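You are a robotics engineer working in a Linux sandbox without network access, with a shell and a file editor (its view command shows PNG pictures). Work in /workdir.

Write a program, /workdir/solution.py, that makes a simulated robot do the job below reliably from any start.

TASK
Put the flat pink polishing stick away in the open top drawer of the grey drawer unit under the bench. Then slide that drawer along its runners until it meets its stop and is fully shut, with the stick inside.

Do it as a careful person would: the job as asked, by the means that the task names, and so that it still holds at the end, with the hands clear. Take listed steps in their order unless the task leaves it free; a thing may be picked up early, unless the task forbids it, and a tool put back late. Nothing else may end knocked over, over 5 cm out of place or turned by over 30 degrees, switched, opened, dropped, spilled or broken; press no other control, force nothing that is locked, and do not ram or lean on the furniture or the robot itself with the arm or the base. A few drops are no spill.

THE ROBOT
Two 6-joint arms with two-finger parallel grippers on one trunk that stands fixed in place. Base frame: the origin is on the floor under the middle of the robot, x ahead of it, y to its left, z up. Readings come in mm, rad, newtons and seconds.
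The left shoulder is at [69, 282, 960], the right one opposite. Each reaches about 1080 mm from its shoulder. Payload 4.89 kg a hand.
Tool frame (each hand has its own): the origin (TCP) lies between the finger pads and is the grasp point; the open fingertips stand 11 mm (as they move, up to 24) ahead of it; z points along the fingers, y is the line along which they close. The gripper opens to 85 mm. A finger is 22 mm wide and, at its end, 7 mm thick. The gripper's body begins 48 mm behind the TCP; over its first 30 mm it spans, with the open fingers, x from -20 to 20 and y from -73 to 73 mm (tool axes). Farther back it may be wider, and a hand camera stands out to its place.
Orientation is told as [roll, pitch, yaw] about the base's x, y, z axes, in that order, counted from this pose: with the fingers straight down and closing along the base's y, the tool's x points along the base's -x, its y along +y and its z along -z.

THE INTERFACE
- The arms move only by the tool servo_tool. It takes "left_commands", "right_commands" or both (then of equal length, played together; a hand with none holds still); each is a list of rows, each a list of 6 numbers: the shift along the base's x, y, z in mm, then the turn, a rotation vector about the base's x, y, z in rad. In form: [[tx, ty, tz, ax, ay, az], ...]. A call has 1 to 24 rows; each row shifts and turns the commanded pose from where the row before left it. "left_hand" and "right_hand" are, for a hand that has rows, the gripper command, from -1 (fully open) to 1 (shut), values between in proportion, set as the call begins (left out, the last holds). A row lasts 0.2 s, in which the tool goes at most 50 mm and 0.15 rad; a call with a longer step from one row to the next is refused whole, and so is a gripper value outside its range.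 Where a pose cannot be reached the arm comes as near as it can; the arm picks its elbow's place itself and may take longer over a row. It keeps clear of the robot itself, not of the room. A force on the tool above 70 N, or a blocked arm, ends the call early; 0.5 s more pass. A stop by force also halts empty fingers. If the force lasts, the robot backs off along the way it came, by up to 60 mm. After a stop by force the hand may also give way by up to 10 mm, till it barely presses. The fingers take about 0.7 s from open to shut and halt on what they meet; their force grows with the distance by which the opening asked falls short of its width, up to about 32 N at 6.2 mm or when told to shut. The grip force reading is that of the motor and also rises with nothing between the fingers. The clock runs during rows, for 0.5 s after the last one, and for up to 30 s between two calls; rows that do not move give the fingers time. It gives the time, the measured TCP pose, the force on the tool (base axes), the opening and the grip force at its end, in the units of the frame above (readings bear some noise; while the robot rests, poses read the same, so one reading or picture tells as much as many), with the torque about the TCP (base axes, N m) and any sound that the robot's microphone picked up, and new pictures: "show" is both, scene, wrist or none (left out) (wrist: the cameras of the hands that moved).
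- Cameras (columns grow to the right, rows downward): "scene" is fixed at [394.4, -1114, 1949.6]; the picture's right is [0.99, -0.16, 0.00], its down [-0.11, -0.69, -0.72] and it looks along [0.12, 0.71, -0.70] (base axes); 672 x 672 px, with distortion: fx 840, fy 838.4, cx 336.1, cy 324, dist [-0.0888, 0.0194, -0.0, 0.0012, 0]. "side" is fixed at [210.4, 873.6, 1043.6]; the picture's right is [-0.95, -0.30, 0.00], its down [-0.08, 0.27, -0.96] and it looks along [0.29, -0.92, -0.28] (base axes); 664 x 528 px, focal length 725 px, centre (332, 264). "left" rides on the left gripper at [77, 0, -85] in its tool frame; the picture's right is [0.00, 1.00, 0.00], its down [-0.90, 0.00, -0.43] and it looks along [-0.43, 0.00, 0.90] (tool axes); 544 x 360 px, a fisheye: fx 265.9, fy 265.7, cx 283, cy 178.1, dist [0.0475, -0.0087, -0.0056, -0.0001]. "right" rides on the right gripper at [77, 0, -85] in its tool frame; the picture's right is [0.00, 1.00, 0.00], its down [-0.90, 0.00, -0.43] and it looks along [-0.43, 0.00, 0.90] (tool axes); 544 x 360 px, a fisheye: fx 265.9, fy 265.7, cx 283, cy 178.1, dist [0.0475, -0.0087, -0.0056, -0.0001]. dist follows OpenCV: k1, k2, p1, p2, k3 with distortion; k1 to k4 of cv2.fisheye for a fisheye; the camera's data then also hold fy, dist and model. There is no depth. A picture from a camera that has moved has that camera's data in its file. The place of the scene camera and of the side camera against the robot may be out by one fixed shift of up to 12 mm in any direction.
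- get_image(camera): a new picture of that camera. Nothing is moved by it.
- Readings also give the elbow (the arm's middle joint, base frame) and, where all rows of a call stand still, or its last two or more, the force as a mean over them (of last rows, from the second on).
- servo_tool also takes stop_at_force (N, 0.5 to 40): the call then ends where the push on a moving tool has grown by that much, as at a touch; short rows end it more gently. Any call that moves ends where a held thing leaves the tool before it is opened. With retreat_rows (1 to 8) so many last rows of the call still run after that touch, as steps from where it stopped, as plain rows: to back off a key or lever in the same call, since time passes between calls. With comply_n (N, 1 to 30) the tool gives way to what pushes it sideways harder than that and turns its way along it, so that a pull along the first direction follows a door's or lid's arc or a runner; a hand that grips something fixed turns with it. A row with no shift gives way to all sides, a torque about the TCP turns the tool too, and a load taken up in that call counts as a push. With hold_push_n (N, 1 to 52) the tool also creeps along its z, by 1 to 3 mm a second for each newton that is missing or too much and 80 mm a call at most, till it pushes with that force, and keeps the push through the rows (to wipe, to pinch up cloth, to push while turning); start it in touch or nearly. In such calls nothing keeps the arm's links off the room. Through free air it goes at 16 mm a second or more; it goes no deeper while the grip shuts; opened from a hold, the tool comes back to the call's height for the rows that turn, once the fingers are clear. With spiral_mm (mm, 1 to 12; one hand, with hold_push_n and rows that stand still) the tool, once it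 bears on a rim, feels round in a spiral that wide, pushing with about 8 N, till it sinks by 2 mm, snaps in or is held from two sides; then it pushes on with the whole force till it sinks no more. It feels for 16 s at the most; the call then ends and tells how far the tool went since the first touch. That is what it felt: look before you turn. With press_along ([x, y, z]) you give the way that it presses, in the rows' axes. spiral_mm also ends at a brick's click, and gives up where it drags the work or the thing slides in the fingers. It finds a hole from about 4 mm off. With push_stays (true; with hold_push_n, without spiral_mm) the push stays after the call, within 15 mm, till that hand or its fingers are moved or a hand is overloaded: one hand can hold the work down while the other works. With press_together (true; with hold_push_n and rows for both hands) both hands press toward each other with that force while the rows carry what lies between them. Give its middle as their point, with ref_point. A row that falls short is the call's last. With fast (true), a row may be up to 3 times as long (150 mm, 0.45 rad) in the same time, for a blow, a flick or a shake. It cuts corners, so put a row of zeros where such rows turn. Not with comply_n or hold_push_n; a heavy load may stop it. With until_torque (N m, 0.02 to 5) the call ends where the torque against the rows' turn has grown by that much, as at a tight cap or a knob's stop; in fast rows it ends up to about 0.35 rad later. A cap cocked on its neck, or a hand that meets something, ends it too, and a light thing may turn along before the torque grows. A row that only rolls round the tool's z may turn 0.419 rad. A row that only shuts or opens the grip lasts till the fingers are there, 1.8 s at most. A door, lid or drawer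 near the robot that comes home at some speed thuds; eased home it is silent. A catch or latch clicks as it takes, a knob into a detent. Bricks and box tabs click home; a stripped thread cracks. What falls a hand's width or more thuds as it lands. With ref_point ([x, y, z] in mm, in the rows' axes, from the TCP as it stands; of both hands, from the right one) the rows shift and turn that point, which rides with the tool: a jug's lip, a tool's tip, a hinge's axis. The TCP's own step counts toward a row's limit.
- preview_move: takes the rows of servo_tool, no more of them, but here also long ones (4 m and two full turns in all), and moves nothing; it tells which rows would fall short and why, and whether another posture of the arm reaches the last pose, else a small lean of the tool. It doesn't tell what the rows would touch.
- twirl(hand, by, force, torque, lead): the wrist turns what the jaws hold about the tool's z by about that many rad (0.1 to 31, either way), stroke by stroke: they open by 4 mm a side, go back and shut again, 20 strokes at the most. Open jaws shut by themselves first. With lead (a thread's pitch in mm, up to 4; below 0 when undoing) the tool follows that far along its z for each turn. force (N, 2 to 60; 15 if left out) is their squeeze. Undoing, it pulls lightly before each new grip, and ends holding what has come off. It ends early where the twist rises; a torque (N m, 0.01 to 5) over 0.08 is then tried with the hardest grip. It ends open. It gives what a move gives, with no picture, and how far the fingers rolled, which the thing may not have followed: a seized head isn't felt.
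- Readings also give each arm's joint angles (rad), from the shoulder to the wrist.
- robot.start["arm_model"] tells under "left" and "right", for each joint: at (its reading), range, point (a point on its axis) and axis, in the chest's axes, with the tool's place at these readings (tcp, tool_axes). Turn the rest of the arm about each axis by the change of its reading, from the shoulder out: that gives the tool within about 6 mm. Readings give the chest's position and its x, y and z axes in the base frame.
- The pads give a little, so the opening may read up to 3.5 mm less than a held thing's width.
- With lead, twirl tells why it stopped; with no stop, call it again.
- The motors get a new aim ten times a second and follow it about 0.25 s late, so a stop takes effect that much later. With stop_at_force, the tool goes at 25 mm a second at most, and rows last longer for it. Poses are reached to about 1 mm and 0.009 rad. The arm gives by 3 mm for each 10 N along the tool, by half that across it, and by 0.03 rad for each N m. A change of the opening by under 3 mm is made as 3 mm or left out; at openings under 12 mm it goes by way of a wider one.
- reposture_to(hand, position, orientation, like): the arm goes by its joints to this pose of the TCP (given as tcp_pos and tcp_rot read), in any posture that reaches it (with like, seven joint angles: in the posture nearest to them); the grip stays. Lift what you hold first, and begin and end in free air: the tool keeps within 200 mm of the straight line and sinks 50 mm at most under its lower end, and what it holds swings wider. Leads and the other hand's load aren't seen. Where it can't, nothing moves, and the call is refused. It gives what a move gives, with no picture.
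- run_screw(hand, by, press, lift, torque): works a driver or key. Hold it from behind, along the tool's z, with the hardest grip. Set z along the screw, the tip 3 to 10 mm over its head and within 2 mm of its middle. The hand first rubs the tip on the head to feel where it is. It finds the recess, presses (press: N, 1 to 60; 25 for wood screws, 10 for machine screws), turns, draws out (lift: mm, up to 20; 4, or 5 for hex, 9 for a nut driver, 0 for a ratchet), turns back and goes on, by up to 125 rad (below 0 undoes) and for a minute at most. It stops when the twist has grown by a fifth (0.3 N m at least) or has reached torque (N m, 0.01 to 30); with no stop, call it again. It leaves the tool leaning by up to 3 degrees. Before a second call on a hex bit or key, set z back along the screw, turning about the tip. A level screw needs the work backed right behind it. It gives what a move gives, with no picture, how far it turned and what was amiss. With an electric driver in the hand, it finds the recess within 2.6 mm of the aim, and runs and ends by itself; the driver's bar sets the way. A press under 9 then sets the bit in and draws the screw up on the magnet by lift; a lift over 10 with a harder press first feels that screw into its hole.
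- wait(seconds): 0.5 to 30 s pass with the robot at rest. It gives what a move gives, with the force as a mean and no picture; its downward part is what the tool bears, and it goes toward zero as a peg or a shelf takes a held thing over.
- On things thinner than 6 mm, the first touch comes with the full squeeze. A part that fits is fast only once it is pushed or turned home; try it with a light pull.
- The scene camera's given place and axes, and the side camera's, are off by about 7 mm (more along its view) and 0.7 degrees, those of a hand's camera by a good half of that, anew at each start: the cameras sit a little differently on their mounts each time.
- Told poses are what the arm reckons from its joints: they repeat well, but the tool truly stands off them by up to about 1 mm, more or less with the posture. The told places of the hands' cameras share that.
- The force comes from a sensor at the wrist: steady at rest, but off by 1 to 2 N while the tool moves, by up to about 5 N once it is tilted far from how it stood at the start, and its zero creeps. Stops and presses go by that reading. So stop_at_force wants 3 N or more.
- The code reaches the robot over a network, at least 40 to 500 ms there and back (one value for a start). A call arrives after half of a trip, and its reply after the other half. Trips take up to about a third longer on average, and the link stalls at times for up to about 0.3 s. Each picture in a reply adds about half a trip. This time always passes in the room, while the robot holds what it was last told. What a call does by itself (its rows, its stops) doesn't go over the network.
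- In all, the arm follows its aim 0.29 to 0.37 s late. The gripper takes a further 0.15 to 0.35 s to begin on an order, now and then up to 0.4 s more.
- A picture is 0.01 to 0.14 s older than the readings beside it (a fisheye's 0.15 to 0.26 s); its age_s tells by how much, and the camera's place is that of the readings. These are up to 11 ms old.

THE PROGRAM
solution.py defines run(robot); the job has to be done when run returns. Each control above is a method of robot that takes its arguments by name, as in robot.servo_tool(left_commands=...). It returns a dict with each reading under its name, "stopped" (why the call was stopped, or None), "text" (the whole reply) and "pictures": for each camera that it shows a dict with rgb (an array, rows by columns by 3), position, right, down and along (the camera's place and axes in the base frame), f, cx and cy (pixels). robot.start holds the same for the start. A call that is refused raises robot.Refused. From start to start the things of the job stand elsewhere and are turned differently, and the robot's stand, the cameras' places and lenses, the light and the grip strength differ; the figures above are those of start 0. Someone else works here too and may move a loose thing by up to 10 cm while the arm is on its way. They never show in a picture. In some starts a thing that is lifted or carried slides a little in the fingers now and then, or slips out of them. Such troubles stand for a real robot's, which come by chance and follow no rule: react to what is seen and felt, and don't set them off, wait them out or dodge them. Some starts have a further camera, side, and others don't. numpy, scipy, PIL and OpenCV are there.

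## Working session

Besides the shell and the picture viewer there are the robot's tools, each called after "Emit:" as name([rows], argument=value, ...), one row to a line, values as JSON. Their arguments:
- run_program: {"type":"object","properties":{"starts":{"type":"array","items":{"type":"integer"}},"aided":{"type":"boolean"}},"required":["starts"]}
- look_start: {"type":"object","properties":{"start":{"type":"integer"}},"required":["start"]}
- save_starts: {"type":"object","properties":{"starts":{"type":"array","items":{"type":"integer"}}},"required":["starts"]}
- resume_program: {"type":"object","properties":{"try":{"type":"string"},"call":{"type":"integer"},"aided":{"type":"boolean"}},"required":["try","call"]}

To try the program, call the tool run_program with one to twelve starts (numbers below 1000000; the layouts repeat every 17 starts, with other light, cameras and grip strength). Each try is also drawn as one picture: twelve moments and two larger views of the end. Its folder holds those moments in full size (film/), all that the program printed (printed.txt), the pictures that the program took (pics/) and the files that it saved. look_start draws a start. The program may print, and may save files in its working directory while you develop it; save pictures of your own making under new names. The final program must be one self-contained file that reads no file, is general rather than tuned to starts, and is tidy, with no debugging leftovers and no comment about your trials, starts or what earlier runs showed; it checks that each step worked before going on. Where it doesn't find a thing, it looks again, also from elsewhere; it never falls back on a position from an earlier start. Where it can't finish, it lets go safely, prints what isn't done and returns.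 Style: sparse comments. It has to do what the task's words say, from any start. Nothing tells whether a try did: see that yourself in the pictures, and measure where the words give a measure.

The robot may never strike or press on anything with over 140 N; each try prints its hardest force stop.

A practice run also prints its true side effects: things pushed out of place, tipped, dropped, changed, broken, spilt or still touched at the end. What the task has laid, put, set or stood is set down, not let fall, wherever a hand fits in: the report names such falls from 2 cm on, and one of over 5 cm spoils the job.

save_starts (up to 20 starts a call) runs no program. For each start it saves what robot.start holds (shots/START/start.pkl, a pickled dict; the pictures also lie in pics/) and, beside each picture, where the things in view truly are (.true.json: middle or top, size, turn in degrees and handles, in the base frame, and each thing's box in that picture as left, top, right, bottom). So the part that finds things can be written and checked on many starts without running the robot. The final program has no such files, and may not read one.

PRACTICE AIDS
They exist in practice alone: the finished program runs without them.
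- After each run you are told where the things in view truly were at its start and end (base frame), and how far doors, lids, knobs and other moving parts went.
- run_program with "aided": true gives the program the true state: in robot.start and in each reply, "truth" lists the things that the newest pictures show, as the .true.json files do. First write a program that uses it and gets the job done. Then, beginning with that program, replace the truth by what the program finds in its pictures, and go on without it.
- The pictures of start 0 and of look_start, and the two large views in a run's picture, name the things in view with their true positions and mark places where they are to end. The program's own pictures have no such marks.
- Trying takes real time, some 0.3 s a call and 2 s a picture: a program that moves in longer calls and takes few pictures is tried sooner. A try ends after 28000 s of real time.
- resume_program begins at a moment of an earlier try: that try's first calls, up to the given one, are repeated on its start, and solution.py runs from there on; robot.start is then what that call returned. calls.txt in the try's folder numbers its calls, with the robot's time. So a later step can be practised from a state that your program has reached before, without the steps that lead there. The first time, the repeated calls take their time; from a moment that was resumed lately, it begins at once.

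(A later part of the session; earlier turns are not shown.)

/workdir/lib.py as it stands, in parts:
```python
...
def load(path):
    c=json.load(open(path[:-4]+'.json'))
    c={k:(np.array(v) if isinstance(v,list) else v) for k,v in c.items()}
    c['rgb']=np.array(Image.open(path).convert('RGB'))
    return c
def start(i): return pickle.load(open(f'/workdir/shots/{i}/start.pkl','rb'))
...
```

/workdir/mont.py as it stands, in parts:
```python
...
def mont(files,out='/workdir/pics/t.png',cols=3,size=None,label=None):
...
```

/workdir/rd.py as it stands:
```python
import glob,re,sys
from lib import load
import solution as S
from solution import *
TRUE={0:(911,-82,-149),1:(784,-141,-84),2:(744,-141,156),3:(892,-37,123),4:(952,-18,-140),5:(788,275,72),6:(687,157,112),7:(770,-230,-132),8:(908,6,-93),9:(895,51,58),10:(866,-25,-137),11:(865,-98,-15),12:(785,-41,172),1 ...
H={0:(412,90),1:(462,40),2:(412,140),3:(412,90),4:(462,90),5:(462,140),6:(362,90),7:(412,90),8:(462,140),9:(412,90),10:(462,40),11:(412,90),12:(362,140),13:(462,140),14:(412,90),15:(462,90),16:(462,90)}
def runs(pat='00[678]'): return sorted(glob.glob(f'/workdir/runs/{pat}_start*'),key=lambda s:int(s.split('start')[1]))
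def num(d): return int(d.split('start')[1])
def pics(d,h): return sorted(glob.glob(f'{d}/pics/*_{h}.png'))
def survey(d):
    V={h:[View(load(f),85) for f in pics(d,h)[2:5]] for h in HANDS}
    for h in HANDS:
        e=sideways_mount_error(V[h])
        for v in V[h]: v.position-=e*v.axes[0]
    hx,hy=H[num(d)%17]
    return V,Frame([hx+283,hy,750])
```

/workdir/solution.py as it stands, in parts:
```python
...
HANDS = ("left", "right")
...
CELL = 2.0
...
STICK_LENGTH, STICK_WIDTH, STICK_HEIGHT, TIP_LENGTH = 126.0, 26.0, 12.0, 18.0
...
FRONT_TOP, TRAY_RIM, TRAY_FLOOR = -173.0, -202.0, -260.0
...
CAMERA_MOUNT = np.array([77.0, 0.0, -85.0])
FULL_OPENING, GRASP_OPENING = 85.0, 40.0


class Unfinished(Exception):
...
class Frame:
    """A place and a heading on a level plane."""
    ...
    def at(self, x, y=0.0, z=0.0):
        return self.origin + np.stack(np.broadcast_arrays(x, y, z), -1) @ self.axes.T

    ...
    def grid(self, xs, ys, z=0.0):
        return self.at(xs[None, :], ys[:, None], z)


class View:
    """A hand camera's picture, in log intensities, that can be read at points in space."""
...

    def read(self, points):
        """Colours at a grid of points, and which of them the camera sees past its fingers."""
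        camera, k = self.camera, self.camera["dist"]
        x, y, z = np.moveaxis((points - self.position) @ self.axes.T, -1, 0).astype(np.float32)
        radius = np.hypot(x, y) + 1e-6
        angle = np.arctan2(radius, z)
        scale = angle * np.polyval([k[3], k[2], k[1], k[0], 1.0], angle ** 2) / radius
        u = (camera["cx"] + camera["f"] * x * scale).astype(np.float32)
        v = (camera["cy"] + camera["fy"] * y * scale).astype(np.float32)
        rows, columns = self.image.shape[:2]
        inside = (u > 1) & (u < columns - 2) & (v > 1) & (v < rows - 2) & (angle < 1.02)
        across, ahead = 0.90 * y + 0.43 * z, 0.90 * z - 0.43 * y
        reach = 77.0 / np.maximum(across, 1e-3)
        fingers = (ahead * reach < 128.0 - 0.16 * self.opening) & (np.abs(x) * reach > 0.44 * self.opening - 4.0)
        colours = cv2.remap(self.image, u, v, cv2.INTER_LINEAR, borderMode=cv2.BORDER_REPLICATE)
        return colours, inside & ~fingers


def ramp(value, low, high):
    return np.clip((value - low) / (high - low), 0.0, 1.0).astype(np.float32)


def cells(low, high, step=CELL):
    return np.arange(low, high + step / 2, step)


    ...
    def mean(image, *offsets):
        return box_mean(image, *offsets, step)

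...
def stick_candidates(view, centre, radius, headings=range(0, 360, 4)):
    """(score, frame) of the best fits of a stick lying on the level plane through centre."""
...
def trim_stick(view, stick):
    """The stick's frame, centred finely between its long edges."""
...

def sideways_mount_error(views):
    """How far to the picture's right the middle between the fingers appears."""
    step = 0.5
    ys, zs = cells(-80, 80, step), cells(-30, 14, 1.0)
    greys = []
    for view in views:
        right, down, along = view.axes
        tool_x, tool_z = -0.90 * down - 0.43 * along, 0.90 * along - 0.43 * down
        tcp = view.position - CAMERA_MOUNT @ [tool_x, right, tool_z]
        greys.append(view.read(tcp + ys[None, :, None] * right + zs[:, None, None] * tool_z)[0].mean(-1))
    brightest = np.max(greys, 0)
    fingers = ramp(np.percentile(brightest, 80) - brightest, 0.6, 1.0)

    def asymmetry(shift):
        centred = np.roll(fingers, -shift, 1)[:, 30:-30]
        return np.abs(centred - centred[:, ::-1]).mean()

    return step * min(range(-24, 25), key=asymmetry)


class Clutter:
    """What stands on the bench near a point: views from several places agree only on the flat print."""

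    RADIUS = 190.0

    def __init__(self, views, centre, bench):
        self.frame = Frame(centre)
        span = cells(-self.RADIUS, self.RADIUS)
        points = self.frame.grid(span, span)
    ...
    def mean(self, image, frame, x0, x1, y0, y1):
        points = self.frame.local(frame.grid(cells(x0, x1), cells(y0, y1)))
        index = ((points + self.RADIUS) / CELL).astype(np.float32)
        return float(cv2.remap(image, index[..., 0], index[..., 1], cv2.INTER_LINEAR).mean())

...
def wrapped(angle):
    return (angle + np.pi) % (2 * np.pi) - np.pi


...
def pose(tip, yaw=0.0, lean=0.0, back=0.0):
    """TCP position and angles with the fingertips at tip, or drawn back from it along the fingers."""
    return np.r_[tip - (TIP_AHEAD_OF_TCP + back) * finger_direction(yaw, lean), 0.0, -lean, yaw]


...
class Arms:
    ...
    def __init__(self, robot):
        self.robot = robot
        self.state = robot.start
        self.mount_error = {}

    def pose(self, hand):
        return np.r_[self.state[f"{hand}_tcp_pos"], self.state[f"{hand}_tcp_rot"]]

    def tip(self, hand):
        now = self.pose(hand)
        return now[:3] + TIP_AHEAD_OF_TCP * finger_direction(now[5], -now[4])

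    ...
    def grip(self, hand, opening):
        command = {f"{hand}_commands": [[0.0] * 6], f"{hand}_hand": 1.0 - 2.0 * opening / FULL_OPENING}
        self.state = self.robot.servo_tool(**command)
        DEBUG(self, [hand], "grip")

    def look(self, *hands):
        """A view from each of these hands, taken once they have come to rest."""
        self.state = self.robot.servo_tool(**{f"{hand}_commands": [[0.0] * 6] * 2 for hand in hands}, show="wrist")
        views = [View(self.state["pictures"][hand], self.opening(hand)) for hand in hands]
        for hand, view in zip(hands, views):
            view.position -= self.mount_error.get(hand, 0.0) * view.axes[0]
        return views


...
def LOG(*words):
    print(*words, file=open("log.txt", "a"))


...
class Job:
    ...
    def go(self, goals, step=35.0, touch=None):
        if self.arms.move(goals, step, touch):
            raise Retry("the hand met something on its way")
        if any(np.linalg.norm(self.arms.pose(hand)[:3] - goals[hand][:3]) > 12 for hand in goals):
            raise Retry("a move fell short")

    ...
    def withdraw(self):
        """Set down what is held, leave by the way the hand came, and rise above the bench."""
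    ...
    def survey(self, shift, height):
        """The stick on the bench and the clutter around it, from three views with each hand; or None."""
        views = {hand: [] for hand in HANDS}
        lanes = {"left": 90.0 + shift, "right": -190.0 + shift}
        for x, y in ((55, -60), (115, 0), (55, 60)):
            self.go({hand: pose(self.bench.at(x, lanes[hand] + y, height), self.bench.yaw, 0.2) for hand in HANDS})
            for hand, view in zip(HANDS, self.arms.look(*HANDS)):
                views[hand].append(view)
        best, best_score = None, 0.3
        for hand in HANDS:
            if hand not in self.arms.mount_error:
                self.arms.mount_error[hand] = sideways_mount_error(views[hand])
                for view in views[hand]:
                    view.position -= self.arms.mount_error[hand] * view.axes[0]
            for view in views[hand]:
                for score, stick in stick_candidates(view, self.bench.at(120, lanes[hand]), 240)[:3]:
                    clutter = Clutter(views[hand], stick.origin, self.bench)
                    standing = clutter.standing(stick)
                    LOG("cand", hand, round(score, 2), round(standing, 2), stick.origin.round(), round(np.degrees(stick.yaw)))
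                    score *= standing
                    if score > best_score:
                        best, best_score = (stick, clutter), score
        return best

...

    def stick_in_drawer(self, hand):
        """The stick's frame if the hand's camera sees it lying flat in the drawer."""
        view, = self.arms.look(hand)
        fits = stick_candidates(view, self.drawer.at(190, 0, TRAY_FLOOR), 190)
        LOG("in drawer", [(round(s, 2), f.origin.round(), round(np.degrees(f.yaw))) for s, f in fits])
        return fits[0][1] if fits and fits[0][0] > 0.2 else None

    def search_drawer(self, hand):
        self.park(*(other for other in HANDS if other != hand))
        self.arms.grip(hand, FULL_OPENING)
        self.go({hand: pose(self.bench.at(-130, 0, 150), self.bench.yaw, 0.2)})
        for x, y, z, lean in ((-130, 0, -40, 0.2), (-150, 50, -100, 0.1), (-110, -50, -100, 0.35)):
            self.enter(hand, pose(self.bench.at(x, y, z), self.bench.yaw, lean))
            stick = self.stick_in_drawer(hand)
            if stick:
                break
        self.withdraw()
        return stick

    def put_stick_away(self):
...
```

View /workdir/pics/t.png

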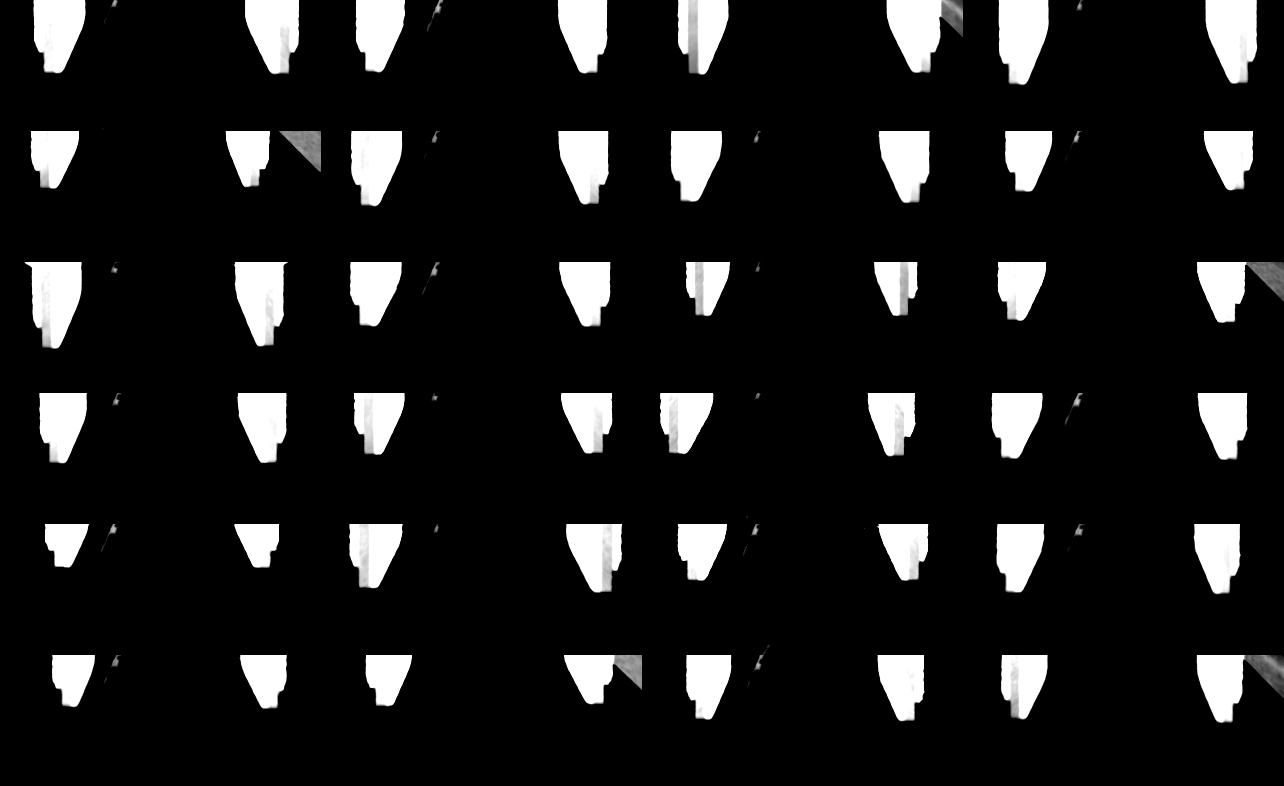

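```bash
cd /workdir && python - <<'EOF'
s=open('solution.py').read()
def rep(a,b):
    global s
    assert s.count(a)==1,a
    s=s.replace(a,b)
a=s.index('def sideways_mount_error'); b=s.index('class Clutter')
s=s[:a]+'''def mount_error(views):
    """How far right and down from their true place the open fingers appear, against the bright bench."""
    step = 0.5
    ys, zs = cells(-80, 80, step), cells(-30, 50, step)
    greys = []
    for view in views:
        right, down, along = view.axes
        tool_x, tool_z = -0.90 * down - 0.43 * along, 0.90 * along - 0.43 * down
        tcp = view.position - CAMERA_MOUNT @ [tool_x, right, tool_z]
        greys.append(view.read(tcp + ys[None, :, None] * right + zs[:, None, None] * tool_z)[0].mean(-1))
    brightest = np.max(greys, 0)
    fingers = ramp(np.percentile(brightest, 80) - brightest, 0.6, 1.0)

    def asymmetry(shift):
        centred = np.roll(fingers[zs < 14], -shift, 1)[:, 30:-30]
        return np.abs(centred - centred[:, ::-1]).mean()

    smooth = cv2.blur(fingers, (9, 1))
    tips = zs[0] + step * np.minimum(smooth[:, ys > 35].max(1), smooth[:, ys < -35].max(1)).sum()
    return np.array([step * min(range(-24, 25), key=asymmetry), np.clip(0.6 * (OPEN_TIPS_SEEN_AT - tips), -8, 8)])


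'''+s[b:]
rep('''FULL_OPENING, GRASP_OPENING = 85.0, 40.0
''','''FULL_OPENING, GRASP_OPENING = 85.0, 40.0
OPEN_TIPS_SEEN_AT = 18.0
''')
rep('''        self.mount_error = {}
''','''        self.mount_errors = {}
''')
rep('''            view.position -= self.mount_error.get(hand, 0.0) * view.axes[0]
        return views
''','''            view.correct(self.mount_errors.get(hand, np.zeros(2)))
        return views

    def calibrate(self, hand, views):
        """Measure once how the hand's camera sits, and correct these and all later views."""
        if hand not in self.mount_errors:
            self.mount_errors[hand] = mount_error(views)
            for view in views:
                view.correct(self.mount_errors[hand])
''')
rep('''            if hand not in self.arms.mount_error:
                self.arms.mount_error[hand] = sideways_mount_error(views[hand])
                for view in views[hand]:
                    view.position -= self.arms.mount_error[hand] * view.axes[0]
''','''            self.arms.calibrate(hand, views[hand])
''')
rep('''    def read(self, points):
''','''    def correct(self, error):
        self.position -= error @ self.axes[:2]

    def read(self, points):
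''')
open('solution.py','w').write(s)
r=open('rd.py').read()
r=r.replace('''        e=sideways_mount_error(V[h])
        for v in V[h]: v.position-=e*v.axes[0]''','''        e=mount_error(V[h])
        for v in V[h]: v.correct(e)''')
open('rd.py','w').write(r)
EOF
cat > t8.py <<'EOF'
from rd import *
import re,v3
R=[]
for d in runs('0[01][07890]'):
    try: L=open(d+'/log.txt').read().splitlines()
    except: continue
    n=num(d); t=TRUE[n%17]
    g=[l for l in L if l.startswith('grasp')][0]; h=g.split()[1]; yaw,lean=map(float,re.search(r'\[(.*?)\]',g).group(1).split())
    E={k:mount_error([View(load(f),85) for f in pics(d,k)[2:5]]) for k in HANDS}
    old=v3.sideways_mount_error([View(load(f),85) for f in pics(d,h)[2:5]])
    v=View(load(pics(d,h)[5]),40); v.correct(E[h])
    f=stick_candidates(v,np.array([t[0],t[1],750.]),25,t[2]+np.arange(-12,13,3)); st=trim_stick(v,f[0][1])
    e=st.origin[:2]-t[:2]; y=np.radians(yaw); ea=e@[np.cos(y),np.sin(y)]; el=e@[-np.sin(y),np.cos(y)]
    turn=abs(wrapped(y-np.radians(t[2])))>1
    R.append((turn,ea,el,np.degrees(wrapped(st.yaw-np.radians(t[2]))),lean))
    print(n,int(turn),lean,E['left'].round(1),E['right'].round(1),old-E[h][0],round(ea,1),round(el,1),round(R[-1][3],1))
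R=np.array(R)
for k in (0,1): print(k,R[R[:,0]==k].mean(0).round(1),R[R[:,0]==k].std(0).round(1))
EOF
python t8.py
```

```text
1 1 12.0 [-2. -6.] [ 2.5 -5. ] 0.0 1.0 1.0 1.0
2 1 12.0 [-2.  -3.1] [ 0.  -4.7] 0.0 3.0 -3.2 0.5
3 1 36.0 [ 2.5 -4.9] [-2.5 -2.7] 0.0 -1.0 -1.0 -0.5
4 1 36.0 [ 0. -7.] [ 2. -8.] 0.0 -0.9 -1.0 -2.5
6 1 12.0 [-4.5  0.2] [0.5 0.8] 0.0 -1.0 -3.0 2.0
7 1 12.0 [ 2.  -2.3] [-0.5 -5. ] 0.0 -1.0 1.5 1.5
8 1 30.0 [ 1.  -4.9] [-1.  -4.3] 0.0 -3.0 0.8 -2.0
9 0 36.0 [0.5 2.1] [ 2.5 -0.8] 0.0 0.9 2.0 1.5
10 1 24.0 [-4.5 -2. ] [-1. -8.] 0.0 5.0 -0.1 2.0
11 0 12.0 [-2.5 -1.9] [-0.5 -2.3] 0.0 -1.0 0.5 1.0
12 1 12.0 [ 1.5 -5.5] [-0.5  0.8] 0.0 -1.0 -2.0 1.5
13 1 12.0 [-1.  -0.6] [ 0.  -5.2] 0.0 -0.9 -1.5 1.0
14 0 12.0 [-2. -0.] [ 1.  -4.1] 0.0 1.1 -0.5 2.5
15 0 18.0 [ 0.  -2.8] [ 1.  -1.2] 0.0 -1.0 -1.0 0.0
16 0 12.0 [0. 1.] [-7.  -1.3] 0.0 -1.0 -1.0 0.5
33 0 12.0 [-1.  -3.5] [-2.  -2.7] 0.0 1.1 -0.1 1.5
50 0 12.0 [0.  1.6] [1.  3.9] 0.0 -1.0 -1.5 -0.5
101 0 12.0 [-2.  -6.9] [ 1.5 -2.3] 0.0 -2.9 -1.7 -0.5
102 1 24.0 [-1.   0.2] [ 0.5 -0.1] 0.0 -3.1 -1.5 -0.0
103 0 12.0 [-0.5  1.8] [-2.5 -3.7] 0.0 -3.1 -3.8 -1.0
104 1 12.0 [-3.  -6.8] [4.  1.4] 0.0 3.1 1.5 -3.0
105 1 36.0 [4.  2.2] [ 0. -8.] 0.0 -3.0 -0.4 0.0
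106 1 36.0 [-1.   1.7] [ 1.  -2.4] 0.0 -2.9 1.5 -3.0
107 0 12.0 [-0.5 -2.2] [-3.   1.6] 0.0 -1.1 -2.5 -2.5
108 1 12.0 [-1.5 -4.2] [-1.  -6.2] 0.0 1.1 -2.0 1.5
109 1 12.0 [-1.5  1.3] [-3. -3.] 0.0 -0.9 -1.1 0.5
110 1 24.0 [-1.5 -7.5] [-3.5 -0.2] 0.0 -3.0 1.0 -2.0
111 0 36.0 [ 0.  -5.7] [-4.5 -3.3] 0.0 2.8 2.6 2.5
112 1 12.0 [ 2.  -4.3] [-2.5 -0.8] 0.0 -1.0 0.5 2.5
113 0 12.0 [ 3.  -4.2] [ 4.5 -3.2] 0.0 1.0 -1.0 2.0
114 1 12.0 [-6.  -1.9] [ 3.  -4.1] 0.0 -3.0 -1.5 2.0
115 1 18.0 [ 2.  -1.3] [-0.5 -8. ] 0.0 -1.1 -1.9 -0.5
116 0 12.0 [-0.5 -4.5] [-1.   0.1] 0.0 3.1 -1.2 0.5
117 0 18.0 [ 2.5 -4. ] [ 2. -5.] 0.0 1.0 0.4 -0.5
118 0 12.0 [-1.5 -2.7] [-2.5 -7.4] 0.0 -3.1 -1.9 -1.0
121 1 12.0 [-2.   0.3] [ 1.5 -0.1] 0.0 1.0 0.4 -3.0
124 0 12.0 [ 1.  -1.3] [ 4.5 -6.3] 0.0 -1.1 -1.0 -2.0
135 0 12.0 [-2.   2.4] [-0.5 -3.3] 0.0 3.0 -1.9 -0.5
141 0 12.0 [-0.5 -0.4] [ 1.  -4.9] 0.0 -1.0 -1.5 -2.5
0 [ 0.  -0.1 -0.8  0.1 15.3] [0.  1.9 1.5 1.5 7.5]
1 [ 1.  -0.6 -0.6 -0.  19.4] [0.  2.2 1.4 1.8 9.6]
```

```bash
cd /workdir && cp solution.py v4.py && cat > t9.py <<'EOF'
from rd import *; from mont import mont
ims=[]
for d in runs('0[01][0789]'):
    try: L=open(d+'/log.txt').read().splitlines()
    except: continue
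    n=num(d); h=[l for l in L if l.startswith('grasp')][-1].split()[1]
    v=View(load(pics(d,h)[-1]),48); hx,hy=H[n%17]; D=Frame([hx+35,hy,750])
    c,seen=v.read(D.grid(cells(36,380),cells(-160,160),TRAY_FLOOR+6))
    red=c[...,0]-c[...,1]; g=c.mean(-1); lit=g>np.percentile(g[seen],80)-1.0
    r=(red-np.median(red[seen]))*seen*lit
    o=cv2.morphologyEx(cv2.blur(r.astype(np.float32),(3,3)),cv2.MORPH_OPEN,np.ones((4,4)))
    s=np.sort(o.ravel())[::-1]
    far=cv2.dilate((o>0.06).astype(np.uint8),np.ones((15,15)))==0
    print(n,'150th',s[150].round(2),'area',[(int((o>t).sum()*4)) for t in (.04,.06,.08,.1)],'rest',np.sort(o[far])[-150].round(3))
    ims.append((np.clip(np.exp(c)-12,0,255)*seen[...,None]).astype(np.uint8))
mont(ims,cols=8)
EOF
python t9.py
```

```text
1 150th 0.2 area [3456, 3348, 3040, 2868] rest 0.01
2 150th 0.19 area [3288, 3024, 2852, 2732] rest 0.01
3 150th 0.2 area [3476, 3288, 3088, 2868] rest 0.023
4 150th 0.21 area [3212, 3016, 2800, 2672] rest 0.02
6 150th 0.2 area [3504, 3248, 2996, 2900] rest 0.022
7 150th 0.19 area [3268, 3152, 3048, 2724] rest 0.022
8 150th 0.24 area [3412, 3224, 2972, 2816] rest 0.02
9 150th 0.2 area [3640, 3464, 3320, 3056] rest 0.018
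10 150th 0.19 area [3092, 2964, 2796, 2528] rest 0.017
11 150th 0.2 area [3580, 3340, 3124, 3020] rest 0.019
12 150th 0.19 area [3344, 3148, 2896, 2736] rest 0.012
13 150th 0.2 area [3436, 3348, 3096, 2884] rest 0.016
14 150th 0.2 area [3408, 3192, 3048, 2888] rest 0.022
15 150th 0.19 area [3664, 3324, 3196, 3080] rest 0.021
16 150th 0.19 area [3568, 3356, 3132, 3004] rest 0.014
33 150th 0.19 area [3600, 3284, 3176, 3020] rest 0.016
50 150th 0.2 area [3660, 3520, 3264, 3052] rest 0.018
101 150th 0.2 area [3724, 3372, 3260, 3176] rest 0.02
102 150th 0.19 area [3672, 3420, 3144, 3088] rest 0.024
103 150th 0.19 area [3284, 3120, 2860, 2712] rest 0.014
104 150th 0.19 area [3316, 3216, 3072, 2748] rest 0.013
105 150th 0.2 area [3764, 3556, 3328, 3120] rest 0.026
106 150th 0.21 area [3368, 3168, 2944, 2804] rest 0.018
107 150th 0.18 area [3356, 3224, 2952, 2768] rest 0.025
108 150th 0.19 area [3356, 3136, 2892, 2792] rest 0.018
109 150th 0.19 area [3304, 3172, 2904, 2748] rest 0.02
110 150th 0.21 area [3432, 3292, 3092, 2868] rest 0.02
111 150th 0.2 area [3504, 3304, 3036, 2960] rest 0.017
112 150th 0.19 area [3468, 3176, 3004, 2904] rest 0.012
113 150th 0.2 area [3416, 3172, 2968, 2892] rest 0.026
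114 150th 0.2 area [3348, 3252, 3068, 2784] rest 0.018
115 150th 0.19 area [3476, 3268, 2988, 2864] rest 0.021
116 150th 0.2 area [3448, 3176, 2992, 2896] rest 0.019
117 150th 0.19 area [3204, 2960, 2796, 2668] rest 0.028
118 150th 0.22 area [3500, 3424, 3048, 2912] rest 0.024
121 150th 0.21 area [3476, 3324, 3188, 2888] rest 0.015
124 150th 0.19 area [3372, 3168, 3048, 2808] rest 0.012
135 150th 0.19 area [3264, 3160, 3012, 2712] rest 0.015
141 150th 0.18 area [3496, 3312, 2984, 2912] rest 0.014
```

View /workdir/pics/t.png

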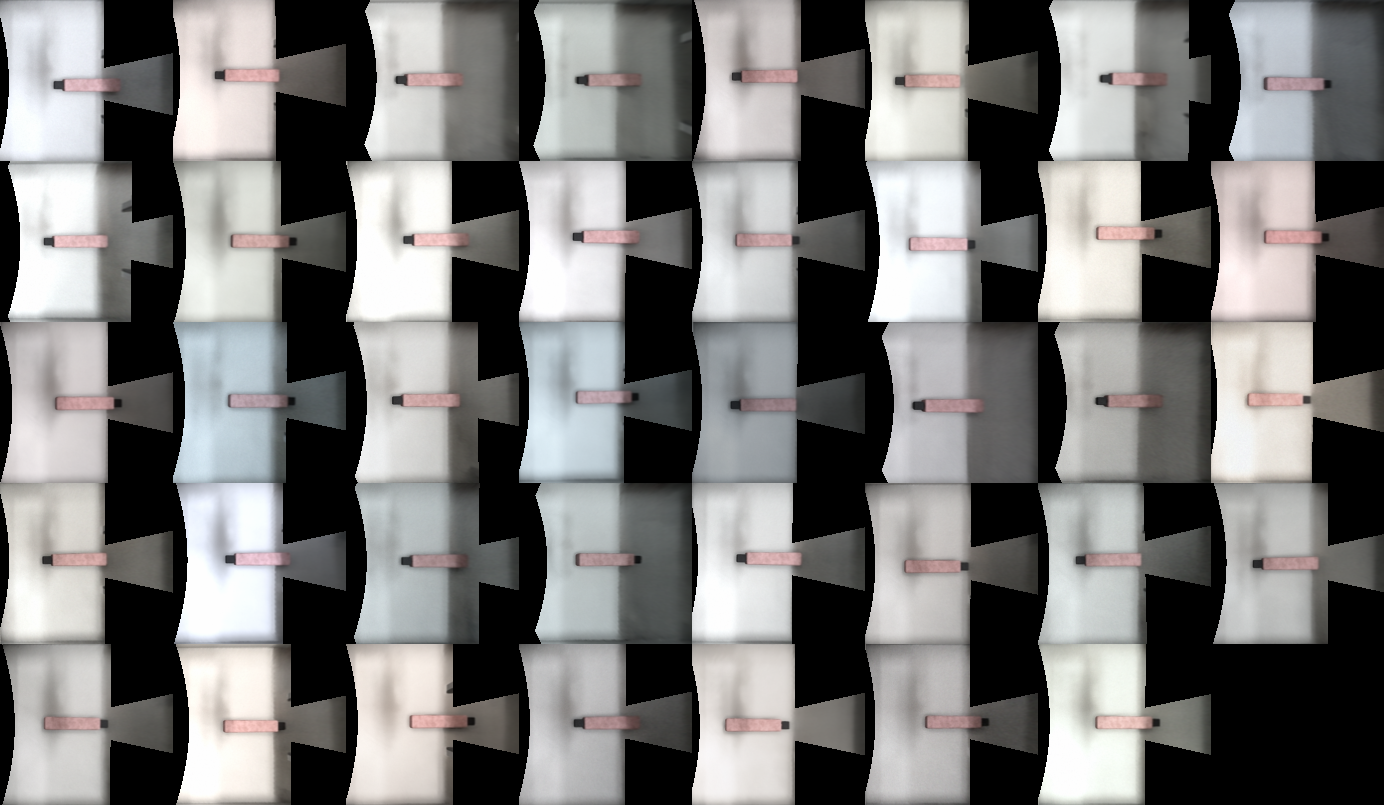

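```bash
cd /workdir && python - <<'EOF'
s=open('solution.py').read()
def rep(a,b):
    global s
    assert s.count(a)==1,a
    s=s.replace(a,b)
rep('''def mount_error(views):''','''def pink_area(view, drawer):
    """How many square millimetres of the drawer's plain floor are covered by something pink."""
    colours, seen = view.read(drawer.grid(cells(36, 380), cells(-160, 160), TRAY_FLOOR + STICK_HEIGHT / 2))
    if not seen.any():
        return 0.0
    light, red = colours.mean(-1), colours[..., 0] - colours[..., 1]
    red = (red - np.median(red[seen])) * seen * (light > np.percentile(light[seen], 80) - 1.3)
    solid = cv2.morphologyEx(cv2.blur(red.astype(np.float32), (3, 3)), cv2.MORPH_OPEN, np.ones((4, 4)))
    return float((solid > 0.09).sum()) * CELL ** 2


def mount_error(views):''')
a=s.index('    def stick_in_drawer'); b=s.index('    def search_drawer')
s=s[:a]+'''    def stick_in_drawer(self, hand):
        view, = self.arms.look(hand)
        LOG("in drawer", pink_area(view, self.drawer))
        return pink_area(view, self.drawer) > STICK_LENGTH * STICK_HEIGHT / 2

'''+s[b:]
rep('''            stick = self.stick_in_drawer(hand)
            if stick:
                break
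        self.withdraw()
        return stick
''','''            found = self.stick_in_drawer(hand)
            if found:
                break
        self.withdraw()
        return found
''')
open('solution.py','w').write(s)
EOF
cp solution.py v5.py
cat > faults.txt <<'EOF'


# ---- fault injection for recovery tests (dev only) ----
_run, _carry, _locate, _line_up = run, Job.carry, Job.locate_stick, Job.line_up
PLAN = %s
F = {"n": 0}


def drop(self):
    hand = self.carrying
    LOG("FAULT drop at", self.arms.tip(hand).round())
    self.arms.grip(hand, 45.0)
    self.arms.grip(hand, 0.0)


def carry(self, goal, step=20.0, touch=None):
    F["n"] += 1
    kind, k, part = F["fault"]
    if kind == "drop" and F["n"] == k:
        now = self.arms.pose(self.carrying)
        self.go({self.carrying: now + part * (goal - now)}, step, touch)
        drop(self)
    _carry(self, goal, step, touch)


def locate(self):
    stick, clutter = _locate(self)
    if F["fault"][0] == "survey" and not F.get("done"):
        F["done"] = True
        stick = Frame(stick.at(*F["fault"][1:]), stick.yaw)
    return stick, clutter


def line_up(self, grasp, stick):
    stick = _line_up(self, grasp, stick)
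    if F["fault"][0] == "hover" and not F.get("done"):
        F["done"] = True
        stick = Frame(stick.at(*F["fault"][1:]), stick.yaw)
    return stick


Job.carry, Job.locate_stick, Job.line_up = carry, locate, line_up
LAYOUTS = {0:(911,-82),1:(784,-141),2:(744,-141),3:(892,-37),4:(952,-18),5:(788,275),6:(687,157),7:(770,-230),8:(908,6),9:(895,51),10:(866,-25),11:(865,-98),12:(785,-41),13:(852,61),14:(808,-213),15:(836,-32),16:(891,-168)}


def run(robot):
    text = str(robot.start["truth"])
    import re
    i = text.index("polishing stick")
    x, y = map(float, re.search(r"\[\s*(-?[\d.]+),\s*(-?[\d.]+)", text[i:]).groups())
    layout = min(LAYOUTS, key=lambda k: np.hypot(LAYOUTS[k][0] - x, LAYOUTS[k][1] - y))
    F["fault"] = PLAN[layout]
    print("layout", layout, F["fault"])
    _run(robot)
EOF
python - <<'EOF'
import json,glob
f=glob.glob('/workdir/shots/*/pics/*scene*.true.json')[0]; print(open(f).read()[:400])
PLAN={0:("drop",1,0.4),1:("drop",1,1.0),2:("drop",2,1.0),5:("drop",2,0.5),6:("drop",3,1.0),7:("drop",3,0.33),12:("drop",5,1.0),13:("survey",0,-70),14:("hover",0,20),15:("hover",0,-65),16:("drop",1,1.0),10:("hover",50,0)}
open('/workdir/solution.py','w').write(open('/workdir/v5.py').read()+open('/workdir/faults.txt').read()%PLAN)
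EOF
grep -c "polishing stick" shots/*/pics/*.true.json | awk -F: '{split($1,a,"/"); s[a[2]]+=$2} END{for(k in s) printf "%s:%s ",k,s[k]}'
```

```text
{"time_s": 0.0, "things": [{"name": "polishing stick", "centre": [892.0, -37.0, 756.0], "size": [126.0, 26.0, 12.0], "yaw": 123.0, "tilt": 0, "foot_top_z": [750.0, 762.0], "box": [503, 358, 576, 409]}, {"name": "top drawer unit drawer inside", "top": [713.0, 90.0, 490.0], "size": [331.0, 466.0], "yaw": -90.0}, {"name": "top drawer unit drawer", "centre": [653.0, 90.0, 503.0], "handles": [[412.0, 9
0:4 1:4 2:4 3:4 4:4 5:4 6:4 7:4 8:4 9:4 10:4 11:4 12:4 13:4 14:4 15:4 16:4 
```

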